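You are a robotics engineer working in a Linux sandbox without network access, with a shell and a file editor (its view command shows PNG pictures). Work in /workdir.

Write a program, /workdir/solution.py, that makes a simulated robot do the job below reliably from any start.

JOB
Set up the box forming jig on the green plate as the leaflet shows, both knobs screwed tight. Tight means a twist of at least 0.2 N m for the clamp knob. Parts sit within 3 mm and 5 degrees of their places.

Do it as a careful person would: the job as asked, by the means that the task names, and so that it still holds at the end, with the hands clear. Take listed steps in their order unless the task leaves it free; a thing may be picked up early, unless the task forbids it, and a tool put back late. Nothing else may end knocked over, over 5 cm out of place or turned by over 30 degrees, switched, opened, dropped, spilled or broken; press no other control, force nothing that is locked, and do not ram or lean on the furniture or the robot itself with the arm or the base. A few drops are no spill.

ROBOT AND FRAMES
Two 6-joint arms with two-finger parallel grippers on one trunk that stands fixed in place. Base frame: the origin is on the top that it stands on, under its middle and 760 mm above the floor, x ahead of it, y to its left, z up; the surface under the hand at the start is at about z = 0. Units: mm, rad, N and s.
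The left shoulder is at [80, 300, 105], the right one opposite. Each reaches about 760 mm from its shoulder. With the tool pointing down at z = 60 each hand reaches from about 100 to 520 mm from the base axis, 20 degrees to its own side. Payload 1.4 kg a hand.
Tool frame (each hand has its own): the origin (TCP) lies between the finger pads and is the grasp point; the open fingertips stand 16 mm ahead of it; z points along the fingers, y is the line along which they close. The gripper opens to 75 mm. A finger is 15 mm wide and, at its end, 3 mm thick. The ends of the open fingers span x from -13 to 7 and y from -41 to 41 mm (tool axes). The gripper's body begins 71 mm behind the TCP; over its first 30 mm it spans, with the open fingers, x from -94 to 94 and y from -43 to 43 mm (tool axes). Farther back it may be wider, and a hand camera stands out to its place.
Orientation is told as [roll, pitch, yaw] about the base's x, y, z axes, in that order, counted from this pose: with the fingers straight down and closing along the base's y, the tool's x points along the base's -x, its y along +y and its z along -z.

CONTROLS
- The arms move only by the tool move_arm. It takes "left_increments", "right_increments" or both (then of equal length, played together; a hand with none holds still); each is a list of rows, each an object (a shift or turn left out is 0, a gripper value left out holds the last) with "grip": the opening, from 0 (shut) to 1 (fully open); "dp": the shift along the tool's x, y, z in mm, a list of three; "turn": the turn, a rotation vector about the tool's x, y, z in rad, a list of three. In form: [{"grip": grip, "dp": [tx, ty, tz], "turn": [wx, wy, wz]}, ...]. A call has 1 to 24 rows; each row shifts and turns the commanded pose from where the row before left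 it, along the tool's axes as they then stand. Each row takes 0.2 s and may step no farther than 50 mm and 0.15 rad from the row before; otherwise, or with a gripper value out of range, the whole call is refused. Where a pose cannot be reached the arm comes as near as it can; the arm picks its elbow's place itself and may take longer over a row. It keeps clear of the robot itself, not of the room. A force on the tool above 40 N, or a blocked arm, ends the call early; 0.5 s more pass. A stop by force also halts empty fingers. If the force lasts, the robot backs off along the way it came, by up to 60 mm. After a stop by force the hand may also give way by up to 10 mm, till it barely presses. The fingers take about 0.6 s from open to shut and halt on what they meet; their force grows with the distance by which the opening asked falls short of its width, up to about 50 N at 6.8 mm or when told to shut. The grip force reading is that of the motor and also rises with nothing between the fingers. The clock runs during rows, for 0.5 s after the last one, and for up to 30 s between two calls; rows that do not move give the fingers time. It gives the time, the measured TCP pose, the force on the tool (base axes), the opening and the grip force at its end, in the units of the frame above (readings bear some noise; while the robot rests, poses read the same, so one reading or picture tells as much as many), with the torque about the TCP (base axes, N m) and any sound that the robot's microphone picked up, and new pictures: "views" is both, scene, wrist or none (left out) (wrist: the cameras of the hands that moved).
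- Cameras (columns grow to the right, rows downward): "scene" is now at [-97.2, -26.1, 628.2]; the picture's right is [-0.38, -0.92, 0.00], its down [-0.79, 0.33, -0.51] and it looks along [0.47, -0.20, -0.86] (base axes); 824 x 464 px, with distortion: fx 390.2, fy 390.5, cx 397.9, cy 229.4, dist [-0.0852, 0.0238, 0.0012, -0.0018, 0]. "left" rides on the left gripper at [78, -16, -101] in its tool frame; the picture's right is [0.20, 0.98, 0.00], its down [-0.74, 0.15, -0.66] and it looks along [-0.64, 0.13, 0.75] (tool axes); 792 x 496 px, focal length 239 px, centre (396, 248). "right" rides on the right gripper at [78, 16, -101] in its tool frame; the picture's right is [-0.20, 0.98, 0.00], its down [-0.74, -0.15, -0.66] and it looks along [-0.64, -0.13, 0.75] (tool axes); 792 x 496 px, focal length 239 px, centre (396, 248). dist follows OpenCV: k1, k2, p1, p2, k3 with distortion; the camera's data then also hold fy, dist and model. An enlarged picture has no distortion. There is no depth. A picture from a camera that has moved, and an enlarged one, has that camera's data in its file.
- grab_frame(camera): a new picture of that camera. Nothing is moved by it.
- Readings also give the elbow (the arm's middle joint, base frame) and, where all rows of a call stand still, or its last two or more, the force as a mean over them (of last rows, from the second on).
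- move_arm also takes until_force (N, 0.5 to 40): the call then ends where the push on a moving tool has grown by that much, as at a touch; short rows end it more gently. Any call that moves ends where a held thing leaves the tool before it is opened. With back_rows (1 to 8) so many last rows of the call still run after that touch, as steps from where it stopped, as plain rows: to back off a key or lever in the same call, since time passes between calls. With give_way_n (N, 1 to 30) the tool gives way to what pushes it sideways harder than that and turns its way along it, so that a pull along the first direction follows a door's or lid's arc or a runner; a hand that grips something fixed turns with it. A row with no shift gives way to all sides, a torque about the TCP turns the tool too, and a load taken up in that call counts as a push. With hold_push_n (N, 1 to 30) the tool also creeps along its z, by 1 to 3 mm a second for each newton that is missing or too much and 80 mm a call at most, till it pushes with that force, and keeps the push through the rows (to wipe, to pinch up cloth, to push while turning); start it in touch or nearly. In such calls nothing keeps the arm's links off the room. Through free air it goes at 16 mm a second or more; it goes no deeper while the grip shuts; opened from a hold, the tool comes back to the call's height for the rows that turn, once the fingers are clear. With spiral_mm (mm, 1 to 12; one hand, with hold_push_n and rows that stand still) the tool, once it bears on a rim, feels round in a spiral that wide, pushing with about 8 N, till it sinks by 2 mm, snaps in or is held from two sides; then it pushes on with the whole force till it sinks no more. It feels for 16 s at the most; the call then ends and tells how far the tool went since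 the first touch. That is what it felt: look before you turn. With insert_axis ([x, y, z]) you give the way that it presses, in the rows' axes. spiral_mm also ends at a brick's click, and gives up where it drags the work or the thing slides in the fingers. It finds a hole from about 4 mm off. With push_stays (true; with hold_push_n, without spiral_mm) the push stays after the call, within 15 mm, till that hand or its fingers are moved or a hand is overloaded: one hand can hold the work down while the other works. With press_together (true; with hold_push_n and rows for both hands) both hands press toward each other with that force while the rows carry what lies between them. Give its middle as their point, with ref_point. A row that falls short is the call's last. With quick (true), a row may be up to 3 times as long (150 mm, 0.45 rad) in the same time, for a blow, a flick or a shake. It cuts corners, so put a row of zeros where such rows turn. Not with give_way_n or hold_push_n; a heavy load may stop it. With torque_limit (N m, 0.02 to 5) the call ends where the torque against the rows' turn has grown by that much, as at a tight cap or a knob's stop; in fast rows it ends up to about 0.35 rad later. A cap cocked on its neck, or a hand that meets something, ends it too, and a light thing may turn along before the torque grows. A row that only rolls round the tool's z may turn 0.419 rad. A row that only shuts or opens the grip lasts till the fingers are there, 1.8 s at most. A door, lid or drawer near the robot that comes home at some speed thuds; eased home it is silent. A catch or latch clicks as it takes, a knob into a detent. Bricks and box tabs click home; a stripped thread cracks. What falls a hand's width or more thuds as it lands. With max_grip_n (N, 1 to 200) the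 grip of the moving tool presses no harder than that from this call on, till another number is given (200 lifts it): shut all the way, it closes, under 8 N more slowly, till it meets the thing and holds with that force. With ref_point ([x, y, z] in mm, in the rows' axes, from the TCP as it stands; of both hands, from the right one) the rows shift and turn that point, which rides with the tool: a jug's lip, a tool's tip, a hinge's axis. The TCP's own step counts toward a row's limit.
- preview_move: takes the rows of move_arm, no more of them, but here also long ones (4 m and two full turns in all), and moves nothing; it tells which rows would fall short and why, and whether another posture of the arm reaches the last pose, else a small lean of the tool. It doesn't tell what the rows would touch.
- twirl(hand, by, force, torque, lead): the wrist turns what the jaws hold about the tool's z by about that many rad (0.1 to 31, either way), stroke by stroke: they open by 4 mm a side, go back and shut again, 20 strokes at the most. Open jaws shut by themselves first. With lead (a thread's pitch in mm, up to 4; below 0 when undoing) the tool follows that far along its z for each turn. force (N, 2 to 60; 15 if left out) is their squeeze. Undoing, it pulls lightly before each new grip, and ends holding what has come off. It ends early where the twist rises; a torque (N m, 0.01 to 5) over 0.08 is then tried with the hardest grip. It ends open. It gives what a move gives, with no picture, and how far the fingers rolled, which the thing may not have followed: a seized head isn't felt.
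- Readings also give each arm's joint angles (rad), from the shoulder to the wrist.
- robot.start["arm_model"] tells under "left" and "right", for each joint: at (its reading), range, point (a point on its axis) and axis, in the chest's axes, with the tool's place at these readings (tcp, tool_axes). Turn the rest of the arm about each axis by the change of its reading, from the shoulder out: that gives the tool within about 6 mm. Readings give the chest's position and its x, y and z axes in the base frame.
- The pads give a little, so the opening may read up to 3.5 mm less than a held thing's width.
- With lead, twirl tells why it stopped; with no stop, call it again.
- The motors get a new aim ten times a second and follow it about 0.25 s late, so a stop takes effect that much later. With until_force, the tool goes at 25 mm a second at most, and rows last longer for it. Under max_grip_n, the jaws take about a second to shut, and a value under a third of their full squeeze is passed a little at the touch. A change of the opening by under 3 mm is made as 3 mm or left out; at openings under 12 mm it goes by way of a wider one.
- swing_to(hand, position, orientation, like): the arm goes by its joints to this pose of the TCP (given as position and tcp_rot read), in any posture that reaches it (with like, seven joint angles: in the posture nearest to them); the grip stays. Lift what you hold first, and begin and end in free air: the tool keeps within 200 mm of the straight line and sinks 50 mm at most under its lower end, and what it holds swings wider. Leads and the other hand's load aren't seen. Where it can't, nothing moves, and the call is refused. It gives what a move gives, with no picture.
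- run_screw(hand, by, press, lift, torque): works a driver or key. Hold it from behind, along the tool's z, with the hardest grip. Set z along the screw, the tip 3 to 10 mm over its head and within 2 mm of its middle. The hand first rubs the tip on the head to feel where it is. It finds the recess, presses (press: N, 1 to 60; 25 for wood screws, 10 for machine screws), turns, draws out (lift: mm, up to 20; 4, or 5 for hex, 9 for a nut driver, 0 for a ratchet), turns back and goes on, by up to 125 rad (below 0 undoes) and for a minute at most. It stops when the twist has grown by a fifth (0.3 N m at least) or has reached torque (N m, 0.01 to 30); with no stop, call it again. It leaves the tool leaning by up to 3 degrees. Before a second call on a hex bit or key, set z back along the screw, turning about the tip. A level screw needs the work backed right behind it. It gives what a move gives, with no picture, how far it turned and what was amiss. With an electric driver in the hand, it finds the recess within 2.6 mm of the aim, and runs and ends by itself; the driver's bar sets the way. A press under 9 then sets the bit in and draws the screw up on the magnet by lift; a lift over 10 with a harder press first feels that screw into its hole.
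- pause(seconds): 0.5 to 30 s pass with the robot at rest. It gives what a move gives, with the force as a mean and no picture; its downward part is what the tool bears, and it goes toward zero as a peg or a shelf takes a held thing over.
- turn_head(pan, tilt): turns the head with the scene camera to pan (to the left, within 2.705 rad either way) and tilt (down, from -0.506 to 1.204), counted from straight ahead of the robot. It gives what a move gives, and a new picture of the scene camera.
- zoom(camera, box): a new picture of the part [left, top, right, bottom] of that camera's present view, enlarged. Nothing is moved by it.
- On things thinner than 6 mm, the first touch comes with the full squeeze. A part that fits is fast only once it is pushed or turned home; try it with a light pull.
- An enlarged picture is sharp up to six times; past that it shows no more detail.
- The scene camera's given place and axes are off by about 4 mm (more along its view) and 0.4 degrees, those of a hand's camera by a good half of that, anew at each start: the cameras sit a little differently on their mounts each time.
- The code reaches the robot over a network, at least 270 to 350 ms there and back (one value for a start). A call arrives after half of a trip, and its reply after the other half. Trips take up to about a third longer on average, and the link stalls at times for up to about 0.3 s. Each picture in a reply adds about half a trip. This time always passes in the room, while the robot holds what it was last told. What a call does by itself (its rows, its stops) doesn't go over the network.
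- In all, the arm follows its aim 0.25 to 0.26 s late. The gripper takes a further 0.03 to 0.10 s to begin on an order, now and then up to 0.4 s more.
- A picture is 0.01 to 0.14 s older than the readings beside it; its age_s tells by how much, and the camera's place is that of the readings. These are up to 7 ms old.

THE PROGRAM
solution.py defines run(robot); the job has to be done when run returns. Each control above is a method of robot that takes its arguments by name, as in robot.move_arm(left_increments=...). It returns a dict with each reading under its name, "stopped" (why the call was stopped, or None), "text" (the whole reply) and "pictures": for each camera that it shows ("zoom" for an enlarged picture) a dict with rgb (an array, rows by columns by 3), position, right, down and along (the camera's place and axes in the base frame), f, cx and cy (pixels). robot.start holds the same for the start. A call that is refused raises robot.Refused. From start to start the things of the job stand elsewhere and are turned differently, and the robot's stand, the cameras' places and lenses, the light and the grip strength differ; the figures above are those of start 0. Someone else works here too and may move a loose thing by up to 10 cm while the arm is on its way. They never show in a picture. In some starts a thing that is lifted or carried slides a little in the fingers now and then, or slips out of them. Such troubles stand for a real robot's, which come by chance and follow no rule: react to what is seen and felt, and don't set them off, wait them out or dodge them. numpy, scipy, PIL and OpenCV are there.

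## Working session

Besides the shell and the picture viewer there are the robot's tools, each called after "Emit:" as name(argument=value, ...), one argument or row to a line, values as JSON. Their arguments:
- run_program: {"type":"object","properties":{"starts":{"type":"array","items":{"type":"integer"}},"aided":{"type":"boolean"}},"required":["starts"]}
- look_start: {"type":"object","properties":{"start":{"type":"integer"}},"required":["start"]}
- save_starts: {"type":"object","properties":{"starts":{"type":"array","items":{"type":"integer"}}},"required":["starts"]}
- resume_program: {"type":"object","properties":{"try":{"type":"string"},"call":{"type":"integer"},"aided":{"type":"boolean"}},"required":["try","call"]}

Start 0 reads:
t: 0.0
left_position: [398.6, 296.9, 117.8]
left_tcp_rot: [-0.003, 0.018, -0.002]
left_ft_force: [-0.7, -1.2, -0.2]
left_wrist_torque: [-0.03, 0.03, -0.01]
left_grip_width: 75.0
left_grasp_force: 0.2
left_joint angles: [0.007, 0.45, 0.0, 1.304, 1.405, 1.567, 0.005]
left_elbow: [194.7, 298.9, 343.0]
right_position: [396.6, -296.8, 123.6]
right_tcp_rot: [0.002, 0.032, 0.002]
right_ft_force: [1.0, -0.1, 0.3]
right_wrist_torque: [0.04, 0.01, 0.03]
right_grip_width: 75.0
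right_grasp_force: 0.0
right_joint angles: [0.007, 0.457, 0.0, 1.272, 1.443, 1.569, 0.005]
right_elbow: [197.0, -299.0, 342.0]
chest position: [-0.1, -0.0, 104.9]
chest axes: [[1.0, 0.0, 0.0], [0.0, 1.0, 0.0], [0.0, 0.0, 1.0]]
head pan, tilt: [-0.394, 1.037]
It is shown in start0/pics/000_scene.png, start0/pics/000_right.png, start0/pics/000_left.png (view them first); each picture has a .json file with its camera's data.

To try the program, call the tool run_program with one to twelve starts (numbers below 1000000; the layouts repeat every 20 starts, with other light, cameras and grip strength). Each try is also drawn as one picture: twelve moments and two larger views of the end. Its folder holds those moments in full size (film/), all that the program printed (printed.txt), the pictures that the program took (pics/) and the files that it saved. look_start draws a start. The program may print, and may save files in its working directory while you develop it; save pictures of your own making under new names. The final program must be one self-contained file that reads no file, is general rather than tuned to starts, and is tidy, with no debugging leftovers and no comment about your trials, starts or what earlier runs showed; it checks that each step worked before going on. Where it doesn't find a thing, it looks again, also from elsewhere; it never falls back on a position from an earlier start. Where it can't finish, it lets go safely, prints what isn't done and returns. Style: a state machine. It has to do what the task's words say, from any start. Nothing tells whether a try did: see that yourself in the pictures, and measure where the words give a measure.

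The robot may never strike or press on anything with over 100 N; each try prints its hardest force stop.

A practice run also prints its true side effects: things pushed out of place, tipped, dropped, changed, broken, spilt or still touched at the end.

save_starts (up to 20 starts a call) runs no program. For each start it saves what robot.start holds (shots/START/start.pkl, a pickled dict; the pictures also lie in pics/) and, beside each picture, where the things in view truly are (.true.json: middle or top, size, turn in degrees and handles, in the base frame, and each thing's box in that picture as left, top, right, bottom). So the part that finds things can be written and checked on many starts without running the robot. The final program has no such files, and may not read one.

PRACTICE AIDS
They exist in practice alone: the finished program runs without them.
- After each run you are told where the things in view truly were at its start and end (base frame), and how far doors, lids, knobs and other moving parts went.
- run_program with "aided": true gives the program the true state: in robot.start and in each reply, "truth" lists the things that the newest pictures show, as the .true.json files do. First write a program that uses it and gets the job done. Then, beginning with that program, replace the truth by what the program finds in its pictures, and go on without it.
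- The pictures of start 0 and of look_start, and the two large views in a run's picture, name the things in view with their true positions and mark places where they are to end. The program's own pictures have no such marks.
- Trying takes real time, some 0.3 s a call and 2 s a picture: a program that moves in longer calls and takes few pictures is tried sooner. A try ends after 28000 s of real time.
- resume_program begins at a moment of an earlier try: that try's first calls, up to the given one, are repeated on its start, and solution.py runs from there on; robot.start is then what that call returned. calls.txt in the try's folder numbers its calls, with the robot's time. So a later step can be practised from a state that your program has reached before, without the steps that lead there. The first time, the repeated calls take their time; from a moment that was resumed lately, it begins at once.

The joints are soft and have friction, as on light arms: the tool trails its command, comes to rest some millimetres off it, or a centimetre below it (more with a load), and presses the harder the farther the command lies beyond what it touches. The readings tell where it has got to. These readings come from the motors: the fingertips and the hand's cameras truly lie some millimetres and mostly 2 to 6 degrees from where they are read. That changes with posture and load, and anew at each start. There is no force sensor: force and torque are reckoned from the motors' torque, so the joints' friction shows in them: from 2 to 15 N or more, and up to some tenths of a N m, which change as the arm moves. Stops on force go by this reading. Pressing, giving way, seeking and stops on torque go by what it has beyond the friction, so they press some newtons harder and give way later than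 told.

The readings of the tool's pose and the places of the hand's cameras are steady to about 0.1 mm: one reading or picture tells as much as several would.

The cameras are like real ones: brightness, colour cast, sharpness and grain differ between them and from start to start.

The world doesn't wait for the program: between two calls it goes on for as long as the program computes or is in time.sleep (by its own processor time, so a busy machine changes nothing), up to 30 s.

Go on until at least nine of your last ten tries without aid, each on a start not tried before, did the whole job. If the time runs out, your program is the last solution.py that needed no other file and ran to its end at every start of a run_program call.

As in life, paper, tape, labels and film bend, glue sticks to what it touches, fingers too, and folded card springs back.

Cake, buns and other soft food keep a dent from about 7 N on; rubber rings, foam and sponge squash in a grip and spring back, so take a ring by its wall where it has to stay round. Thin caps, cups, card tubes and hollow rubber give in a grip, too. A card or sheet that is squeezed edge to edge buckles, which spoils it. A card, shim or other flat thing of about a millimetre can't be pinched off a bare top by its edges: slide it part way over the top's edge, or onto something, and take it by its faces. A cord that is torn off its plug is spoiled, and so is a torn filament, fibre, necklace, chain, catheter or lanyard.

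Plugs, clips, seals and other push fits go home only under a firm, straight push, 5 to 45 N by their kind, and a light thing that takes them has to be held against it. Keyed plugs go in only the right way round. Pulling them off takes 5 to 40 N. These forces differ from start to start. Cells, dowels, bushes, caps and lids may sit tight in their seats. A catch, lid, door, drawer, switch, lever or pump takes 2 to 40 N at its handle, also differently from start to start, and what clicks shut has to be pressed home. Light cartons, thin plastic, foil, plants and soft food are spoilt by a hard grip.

```bash
cd /workdir; ls -laR . | head -50; cat start0/pics/*.json; nproc; free -g; python3 -c "import cv2, scipy, numpy; print(cv2.__version__, scipy.__version__, numpy.__version__)"; pip list 2>/dev/null
```

```text
.:
total 16
drwxr-xr-x  4 agent agent 4096 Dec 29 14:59 .
drwxr-xr-x 22 root  root  4096 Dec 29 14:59 ..
drwxr-xr-x  2 agent agent 4096 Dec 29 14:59 pics
drwxr-xr-x  3 agent agent 4096 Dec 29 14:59 start0

./pics:
total 8
drwxr-xr-x 2 agent agent 4096 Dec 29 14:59 .
drwxr-xr-x 4 agent agent 4096 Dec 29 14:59 ..

./start0:
total 12
drwxr-xr-x 3 agent agent 4096 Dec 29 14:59 .
drwxr-xr-x 4 agent agent 4096 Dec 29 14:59 ..
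drwxr-xr-x 2 agent agent 4096 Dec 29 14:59 pics

./start0/pics:
total 1648
drwxr-xr-x 2 agent agent   4096 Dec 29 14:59 .
drwxr-xr-x 3 agent agent   4096 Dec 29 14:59 ..
-rw-r--r-- 1 agent agent    195 Jan  1  1970 000_left.json
-rw-r--r-- 1 agent agent 449254 Jan  1  1970 000_left.png
-rw-r--r-- 1 agent agent    198 Jan  1  1970 000_right.json
-rw-r--r-- 1 agent agent 592535 Jan  1  1970 000_right.png
-rw-r--r-- 1 agent agent    275 Jan  1  1970 000_scene.json
-rw-r--r-- 1 agent agent 622313 Jan  1  1970 000_scene.png
{"position": [322.0, 281.4, 219.2], "right": [-0.2021, 0.9794, -0.001], "down": [0.7504, 0.1555, 0.6425], "along": [0.6294, 0.1292, -0.7663], "f": 239.3, "cx": 396.0, "cy": 248.0, "age_s": 0.053}{"position": [321.5, -281.0, 226.7], "right": [0.1998, 0.9798, -0.0062], "down": [0.7592, -0.1508, 0.6333], "along": [0.6195, -0.1313, -0.7739], "f": 239.3, "cx": 396.0, "cy": 248.0, "age_s": 0.025}{"position": [-97.2, -26.1, 628.2], "right": [-0.3838, -0.9234, 0.0], "down": [-0.7946, 0.3303, -0.5095], "along": [0.4704, -0.1955, -0.8605], "f": 390.2, "cx": 397.9, "cy": 229.4, "fy": 390.5, "dist": [-0.0852, 0.0238, 0.0012, -0.0018, 0], "model": "radial", "age_s": 0.028}2
               total        used        free      shared  buff/cache   available
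Mem:               3           0           3           0           0           3
Swap:              0           0           0
4.12.0 1.16.1 2.3.5
```

View /workdir/start0/pics/000_scene.png

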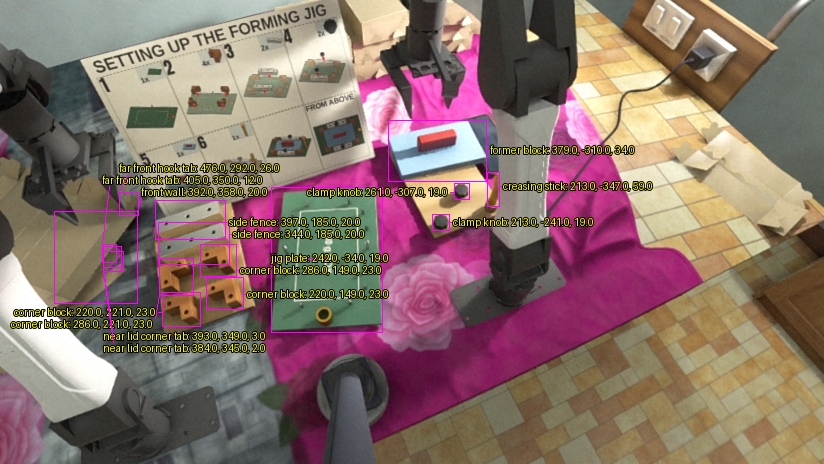

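View /workdir/start0/pics/000_right.png

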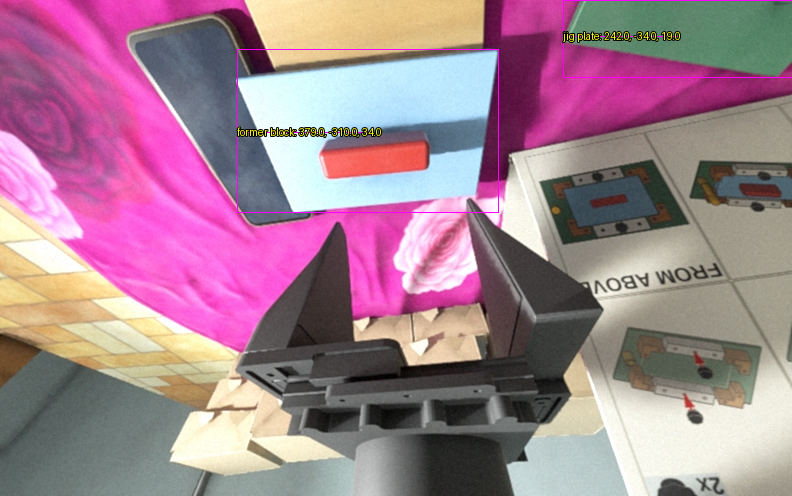

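View /workdir/start0/pics/000_left.png

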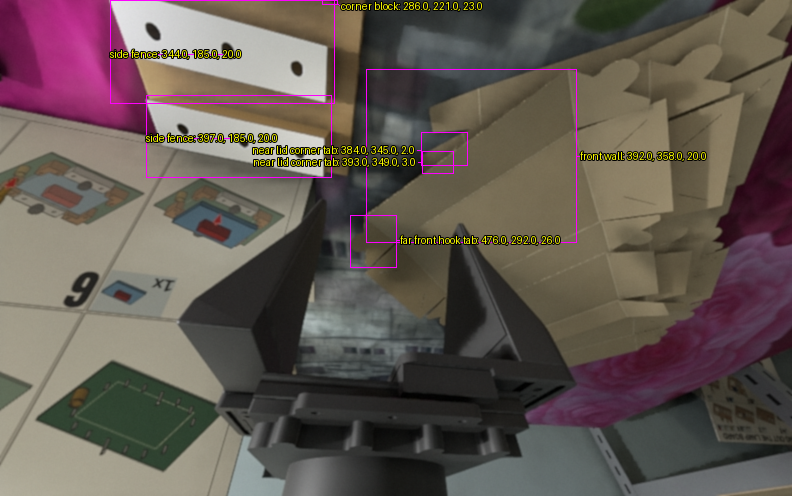

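Emit:
save_starts(
  starts=[0,1,2,3,4,5,6,7,8,9,10,11,12,13,14,15,16,17,18,19],
)

```text
shots/0: start.pkl, pics/000_scene.true.json, pics/000_right.true.json, pics/000_left.true.json
shots/1: start.pkl, pics/000_scene.true.json, pics/000_right.true.json, pics/000_left.true.json
shots/2: start.pkl, pics/000_scene.true.json, pics/000_right.true.json, pics/000_left.true.json
shots/3: start.pkl, pics/000_scene.true.json, pics/000_right.true.json, pics/000_left.true.json
shots/4: start.pkl, pics/000_scene.true.json, pics/000_right.true.json, pics/000_left.true.json
shots/5: start.pkl, pics/000_scene.true.json, pics/000_right.true.json, pics/000_left.true.json
shots/6: start.pkl, pics/000_scene.true.json, pics/000_right.true.json, pics/000_left.true.json
shots/7: start.pkl, pics/000_scene.true.json, pics/000_right.true.json, pics/000_left.true.json
shots/8: start.pkl, pics/000_scene.true.json, pics/000_right.true.json, pics/000_left.true.json
shots/9: start.pkl, pics/000_scene.true.json, pics/000_right.true.json, pics/000_left.true.json
shots/10: start.pkl, pics/000_scene.true.json, pics/000_right.true.json, pics/000_left.true.json
shots/11: start.pkl, pics/000_scene.true.json, pics/000_right.true.json, pics/000_left.true.json
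shots/12: start.pkl, pics/000_scene.true.json, pics/000_right.true.json, pics/000_left.true.json
shots/13: start.pkl, pics/000_scene.true.json, pics/000_right.true.json, pics/000_left.true.json
shots/14: start.pkl, pics/000_scene.true.json, pics/000_right.true.json, pics/000_left.true.json
shots/15: start.pkl, pics/000_scene.true.json, pics/000_right.true.json, pics/000_left.true.json
shots/16: start.pkl, pics/000_scene.true.json, pics/000_right.true.json, pics/000_left.true.json
shots/17: start.pkl, pics/000_scene.true.json, pics/000_right.true.json, pics/000_left.true.json
shots/18: start.pkl, pics/000_scene.true.json, pics/000_right.true.json, pics/000_left.true.json
shots/19: start.pkl, pics/000_scene.true.json, pics/000_right.true.json, pics/000_left.true.json
```

```bash
cd /workdir; cat > solution.py <<'EOF'
import pickle
def run(robot):
    s = robot.start
    for k,v in s.items():
        if k!='pictures': print(k, v)
    r = robot.zoom(camera='scene', box=[70,0,390,190])
    print(r['text'])
    r = robot.zoom(camera='scene', box=[80,40,230,125])
    r = robot.zoom(camera='scene', box=[220,10,370,95])
    r = robot.zoom(camera='scene', box=[100,110,250,195])
    r = robot.zoom(camera='scene', box=[235,85,385,170])
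    r = robot.zoom(camera='scene', box=[200,180,470,340])
    r = robot.zoom(camera='scene', box=[80,190,330,335])
    r = robot.zoom(camera='scene', box=[340,110,570,240])
    print(r.keys(), {k:(v if k!='rgb' else v.shape) for k,v in r['pictures']['zoom'].items()})
EOF
```

```text
(no output)
```

Emit:
run_program(
  starts=[0],
  aided=true,
)

```text
start 0: the program ran to its end; ended at 4 s after 8 calls; force stops 0; side effects: none; picture: runs/002_start0/film.png
truly, at the start (base frame, mm): jig plate middle [242.0, -34.0, 19.0], turned 162.0 degrees; corner block middle [220.0, 221.0, 23.0], turned -90.0 degrees; corner block middle [220.0, 149.0, 23.0], turned -90.0 degrees; corner block middle [286.0, 221.0, 23.0], turned 0.0 degrees; corner block middle [286.0, 149.0, 23.0], turned -90.0 degrees; side fence middle [344.0, 185.0, 20.0], turned -90.0 degrees; side fence middle [397.0, 185.0, 20.0], turned -90.0 degrees; former block middle [379.0, -310.0, 34.0], turned 83.0 degrees; creasing stick middle [213.0, -347.0, 59.0], turned -90.0 degrees; clamp knob middle [213.0, -241.0, 19.0], turned -90.0 degrees; clamp knob middle [261.0, -307.0, 19.0], turned 19.0 degrees; front wall middle [392.0, 358.0, 20.0], turned to 13.0 degrees (shut 90.0, open 0.0); far front hook tab middle [405.0, 350.0, 12.0], turned to -0.0 degrees (shut 90.0, open 0.0); far front hook tab middle [476.0, 292.0, 26.0], turned to 20.0 degrees (shut 90.0, open 0.0); near lid corner tab middle [393.0, 349.0, 3.0], turned to 0.0 degrees (shut 90.0, open 0.0); near lid corner tab middle [384.0, 345.0, 2.0], turned to 0.0 degrees (shut 90.0, open 0.0)
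truly, at the end (base frame, mm): jig plate middle [242.0, -34.0, 19.0], turned 162.0 degrees; corner block middle [220.0, 221.0, 23.0], turned -90.0 degrees; corner block middle [220.0, 149.0, 23.0], turned -90.0 degrees; corner block middle [286.0, 221.0, 23.0], turned 0.0 degrees; corner block middle [286.0, 149.0, 23.0], turned -90.0 degrees; side fence middle [344.0, 185.0, 20.0], turned -90.0 degrees; side fence middle [397.0, 185.0, 20.0], turned -90.0 degrees; former block middle [379.0, -310.0, 34.0], turned 83.0 degrees; creasing stick middle [213.0, -347.0, 59.0], turned -90.0 degrees; clamp knob middle [213.0, -241.0, 19.0], turned -90.0 degrees; clamp knob middle [261.0, -307.0, 19.0], turned 19.0 degrees; front wall middle [392.0, 358.0, 20.0], turned to 13.0 degrees (shut 90.0, open 0.0); far front hook tab middle [405.0, 350.0, 12.0], turned to -0.0 degrees (shut 90.0, open 0.0); far front hook tab middle [476.0, 292.0, 26.0], turned to 20.0 degrees (shut 90.0, open 0.0); near lid corner tab middle [393.0, 349.0, 3.0], turned to 0.0 degrees (shut 90.0, open 0.0); near lid corner tab middle [384.0, 345.0, 2.0], turned to 0.0 degrees (shut 90.0, open 0.0)
truly, parts that move: front wall turns from 90 (shut) to 0 (open) degrees: 13 at the start, 13 to 13 on the way, 13 at the end; far front hook tab turns from 90 (shut) to 0 (open) degrees: -0 at the start, -0 to -0 on the way, -0 at the end; far front hook tab turns from 90 (shut) to 0 (open) degrees: 20 at the start, 20 to 20 on the way, 20 at the end; near lid corner tab turns from 90 (shut) to 0 (open) degrees: 0 at the start, 0 to 0 on the way, 0 at the end; near lid corner tab turns from 90 (shut) to 0 (open) degrees: 0 at the start, 0 to 0 on the way, 0 at the end
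ok tab', 'centre': [476.0, 292.0, 26.0], 'handles': [[487.0, 281.0, 32.0]], 'moves': 'turns', 'axis': [-0.63, -0.75, 0.21], 'pivot': [461.0, 299.0, 20.0], 'now': 20.0, 'shut_open': [90.0, 0.0]}, {'name': 'near lid corner tab', 'centre': [393.0, 349.0, 3.0], 'handles': [[403.0, 337.0, 3.0]], 'moves': 'turns', 'axis': [-0.8, -0.6, 0.0], 'pivot': [383.0, 364.0, 3.0], 'now': 0.0, 'shut_open': [90.0, 0.0]}, {'name': 'near lid corner tab', 'centre': [384.0, 345.0, 2.0], 'handles': [[394.0, 334.0, 2.0]], 'moves': 'turns', 'axis': [-0.79, -0.62, 0.0], 'pivot': [373.0, 360.0, 2.0], 'now': 0.0, 'shut_open': [90.0, 0.0]}]
arm_model {'left': {'at': [0.00698, 0.45064, 0.0, 1.30324, 1.40569, 1.56783, 0.00524], 'range': [[-2.58309, 3.01942], [-1.53589, 2.05949], [0.0, 0.0], [0.03491, 3.05433], [-1.53589, 1.53589], [0.03491, 3.10669], [-2.05949, 2.05949]], 'point': [[60.0, 300.0, -40.9], [80.0, 299.8, 0.0], [80.0, 299.8, 0.0], [195.0, 299.0, 237.7], [446.8, 297.3, 252.1], [485.0, 297.0, 177.4], [444.8, 297.2, 142.8]], 'axis': [[0.0, 0.0, -1.0], [0.007, 1.0, 0.0], [0.0, 0.0, 0.0], [0.007, 1.0, 0.0], [0.007, 1.0, 0.0], [0.9998, -0.007, -0.018], [0.018, 0.0028, 0.9998]], 'slides': [False, False, False, False, False, False, False], 'tcp': [398.5, 296.9, 12.6], 'tool_axes': [[-0.9998, 0.0019, 0.018], [0.0018, 1.0, -0.0029], [-0.018, -0.0028, -0.9998]]}, 'right': {'at': [0.0075, 0.45745, 0.0, 1.27235, 1.44304, 1.5687, 0.00506], 'range': [[-2.58309, 3.01942], [-1.53589, 2.05949], [0.0, 0.0], [0.03491, 3.05433], [-1.53589, 1.53589], [0.03491, 3.10669], [-2.05949, 2.05949]], 'point': [[60.0, -300.0, -40.9], [80.0, -299.8, 0.0], [80.0, -299.8, 0.0], [196.6, -299.0, 236.9], [448.0, -297.1, 257.3], [485.2, -296.8, 182.1], [444.6, -297.1, 148.1]], 'axis': [[0.0, 0.0, 1.0], [-0.0074, 1.0, 0.0], [0.0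, 0.0, 0.0], [-0.0074, 1.0, 0.0], [-0.0074, 1.0, 0.0], [-0.9995, -0.0074, 0.0313], [-0.0313, 0.0019, -0.9995]], 'slides': [False, False, False, False, False, False, False], 'tcp': [396.5, -296.9, 18.5], 'tool_axes': [[-0.9995, -0.0023, 0.0313], [-0.0023, 1.0, 0.0019], [-0.0313, 0.0019, -0.9995]]}}
2.22 times; it has an f, cx and cy of its own
dict_keys(['stopped', 'text', '3.45 times; it has an f, cx and cy of its own', 'truth', 'pictures']) {'position': array([-97.2, -26.1, 628.2]), 'right': array([-0.3838, -0.9234,  0.    ]), 'down': array([-0.7946,  0.3303, -0.5095]), 'along': array([ 0.4704, -0.1955, -0.8605]), 'f': 1345.7, 'cx': 207.5, 'cy': 423.1, 'age_s': 0.045, 'rgb': (460, 824, 3)}
```

```bash
cd /workdir; ls -R runs/002_start0; cat runs/002_start0/calls.txt; cat shots/0/pics/000_scene.true.json | python3 -m json.tool | tr -d ' \n' | head -c 6000; echo; head -c 2500 runs/002_start0/printed.txt
```

```text
runs/002_start0:
calls.txt
film
film.png
pics
printed.txt
solution.py

runs/002_start0/film:
00_0s.png
01_0s.png
02_0s.png
03_0s.png
04_0s.png
05_0s.png
06_4s.png
07_4s.png
08_4s.png
09_4s.png
10_4s.png
11_4s.png

runs/002_start0/pics:
000_left.json
000_left.png
000_right.json
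000_right.png
000_scene.json
000_scene.png
001_zoom.json
001_zoom.png
002_zoom.json
002_zoom.png
003_zoom.json
003_zoom.png
004_zoom.json
004_zoom.png
005_zoom.json
005_zoom.png
006_zoom.json
006_zoom.png
007_zoom.json
007_zoom.png
008_zoom.json
008_zoom.png
1 0.2 s zoom
2 0.7 s zoom
3 1.1 s zoom
4 1.6 s zoom
5 2.1 s zoom
6 2.5 s zoom
7 3.1 s zoom
8 3.5 s zoom
{"time_s":0.0,"things":[{"name":"jigplate","centre":[242.0,-34.0,19.0],"size":[274.0,180.0,38.0],"yaw":162.0,"tilt":0,"foot_top_z":[0.0,39.0],"box":[271,187,382,332]},{"name":"cornerblock","centre":[220.0,221.0,23.0],"size":[44.0,44.0,30.0],"yaw":-90.0,"tilt":0,"foot_top_z":[8.0,38.0],"box":[162,292,200,326]},{"name":"cornerblock","centre":[220.0,149.0,23.0],"size":[44.0,44.0,30.0],"yaw":-90.0,"tilt":0,"foot_top_z":[8.0,38.0],"box":[206,277,243,309]},{"name":"cornerblock","centre":[286.0,221.0,23.0],"size":[44.0,44.0,30.0],"yaw":0.0,"tilt":0,"foot_top_z":[8.0,38.0],"box":[159,258,193,295]},{"name":"cornerblock","centre":[286.0,149.0,23.0],"size":[44.0,44.0,30.0],"yaw":-90.0,"tilt":0,"foot_top_z":[8.0,38.0],"box":[200,244,236,276]},{"name":"sidefence","centre":[344.0,185.0,20.0],"size":[116.0,30.0,24.0],"yaw":-90.0,"tilt":0,"foot_top_z":[8.0,32.0],"box":[158,222,229,264]},{"name":"sidefence","centre":[397.0,185.0,20.0],"size":[116.0,30.0,24.0],"yaw":-90.0,"tilt":0,"foot_top_z":[8.0,32.0],"box":[155,200,225,239]},{"name":"formerblock","centre":[379.0,-310.0,34.0],"size":[178.0,108.0,50.0],"yaw":83.0,"tilt":0,"foot_top_z":[8.0,59.0],"box":[388,120,486,181]},{"name":"creasingstick","centre":[213.0,-347.0,59.0],"size":[21.0,21.0,102.0],"yaw":-90.0,"tilt":0,"foot_top_z":[8.0,110.0],"box":[487,172,499,206]},{"name":"clampknob","centre":[213.0,-241.0,19.0],"size":[28.0,28.0,21.0],"yaw":-90.0,"tilt":0,"foot_top_z":[8.0,29.0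],"box":[432,214,449,230]},{"name":"clampknob","centre":[261.0,-307.0,19.0],"size":[28.0,28.0,21.0],"yaw":19.0,"tilt":0,"foot_top_z":[8.0,29.0],"box":[454,183,469,199]},{"name":"frontwall","centre":[392.0,358.0,20.0],"handles":[[380.0,344.0,24.0]],"moves":"turns","axis":[-0.77,0.64,0.0],"pivot":[408.0,376.0,15.0],"now":13.0,"shut_open":[90.0,0.0],"box":[54,211,137,303]},{"name":"farfronthooktab","centre":[405.0,350.0,12.0],"handles":[[413.0,336.0,12.0]],"moves":"turns","axis":[-0.77,-0.64,-0.02],"pivot":[391.0,362.0,12.0],"now":-0.0,"shut_open":[90.0,0.0],"box":[102,244,116,262]},{"name":"farfronthooktab","centre":[476.0,292.0,26.0],"handles":[[487.0,281.0,32.0]],"moves":"turns","axis":[-0.63,-0.75,0.21],"pivot":[461.0,299.0,20.0],"now":20.0,"shut_open":[90.0,0.0],"box":[119,192,138,215]},{"name":"nearlidcornertab","centre":[393.0,349.0,3.0],"handles":[[403.0,337.0,3.0]],"moves":"turns","axis":[-0.8,-0.6,0.0],"pivot":[383.0,364.0,3.0],"now":0.0,"shut_open":[90.0,0.0],"box":[103,246,121,267]},{"name":"nearlidcornertab","centre":[384.0,345.0,2.0],"handles":[[394.0,334.0,2.0]],"moves":"turns","axis":[-0.79,-0.62,0.0],"pivot":[373.0,360.0,2.0],"now":0.0,"shut_open":[90.0,0.0],"box":[103,251,123,271]}]}
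stopped None
text t: 0.0
left_position: [398.6, 296.9, 117.8]
left_tcp_rot: [-0.003, 0.018, -0.002]
left_ft_force: [-0.7, -1.2, -0.2]
left_wrist_torque: [-0.03, 0.03, -0.01]
left_grip_width: 75.0
left_grasp_force: 0.2
left_joint angles: [0.007, 0.45, 0.0, 1.304, 1.405, 1.567, 0.005]
left_elbow: [194.7, 298.9, 343.0]
right_position: [396.6, -296.8, 123.6]
right_tcp_rot: [0.002, 0.032, 0.002]
right_ft_force: [1.0, -0.1, 0.3]
right_wrist_torque: [0.04, 0.01, 0.03]
right_grip_width: 75.0
right_grasp_force: 0.0
right_joint angles: [0.007, 0.457, 0.0, 1.272, 1.443, 1.569, 0.005]
right_elbow: [197.0, -299.0, 342.0]
chest position: [-0.1, -0.0, 104.9]
chest axes: [[1.0, 0.0, 0.0], [0.0, 1.0, 0.0], [0.0, 0.0, 1.0]]
head pan, tilt: [-0.394, 1.037]
t 0.0
left_position [398.6, 296.9, 117.8]
left_tcp_rot [-0.003, 0.018, -0.002]
left_ft_force [-0.7, -1.2, -0.2]
left_wrist_torque [-0.03, 0.03, -0.01]
left_grip_width 75.0
left_grasp_force 0.2
left_joint angles [0.007, 0.45, 0.0, 1.304, 1.405, 1.567, 0.005]
left_elbow [194.7, 298.9, 343.0]
right_position [396.6, -296.8, 123.6]
right_tcp_rot [0.002, 0.032, 0.002]
right_ft_force [1.0, -0.1, 0.3]
right_wrist_torque [0.04, 0.01, 0.03]
right_grip_width 75.0
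right_grasp_force 0.0
right_joint angles [0.007, 0.457, 0.0, 1.272, 1.443, 1.569, 0.005]
right_elbow [197.0, -299.0, 342.0]
chest position [-0.1, -0.0, 104.9]
chest axes [[1.0, 0.0, 0.0], [0.0, 1.0, 0.0], [0.0, 0.0, 1.0]]
head pan, tilt [-0.394, 1.037]
truth [{'name': 'jig plate', 'centre': [242.0, -34.0, 19.0], 'size': [274.0, 180.0, 38.0], 'yaw': 162.0, 'tilt': 0, 'foot_top_z': [0.0, 39.0]}, {'name': 'corner block', 'centre': [220.0, 221.0, 23.0], 'size': [44.0, 44.0, 30.0], 'yaw': -90.0, 'tilt': 0, 'foot_top_z': [8.0, 38.0]}, {'name': 'corner block', 'centre': [220.0, 149.0, 23.0], 'size': [44.0, 44.0, 30.0], 'yaw': -90.0, 'tilt': 0, 'foot_top_z': [8.0, 38.0]}, {'name': 'corner block', 'centre': [286.0, 221.0, 23.0], 'size': [44.0, 44.0, 30.0], 'yaw': 0.0, 'tilt': 0, 'foot_top_z': [8.0, 38.0]}, {'name': 'corner block', 'centre': [286.0, 149.0, 23.0], 'size': [44.0, 44.0, 30.0], 'yaw': -90.0, 'tilt': 0, 'foot_top_z': [8.0, 38.0]}, {'name': 'side fence', 'centre': [344.0, 185.0, 20.0], 'size': [116.0, 30.0, 24.0], 'yaw': -90.0, 'tilt': 0, 'foot_top_z': [8.0, 32.0]}, {'name': 'side fence', 'centre': [397.0, 185.0, 20.0], 'size': [116.0, 30.0, 24.0], 'yaw': -90.0, 'tilt': 0, 'foot_top_z': [8.0, 32.0]}, {'name': 'former block', 'centre': [379.0, -310.0, 34.0], 'size': [178.0, 
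```

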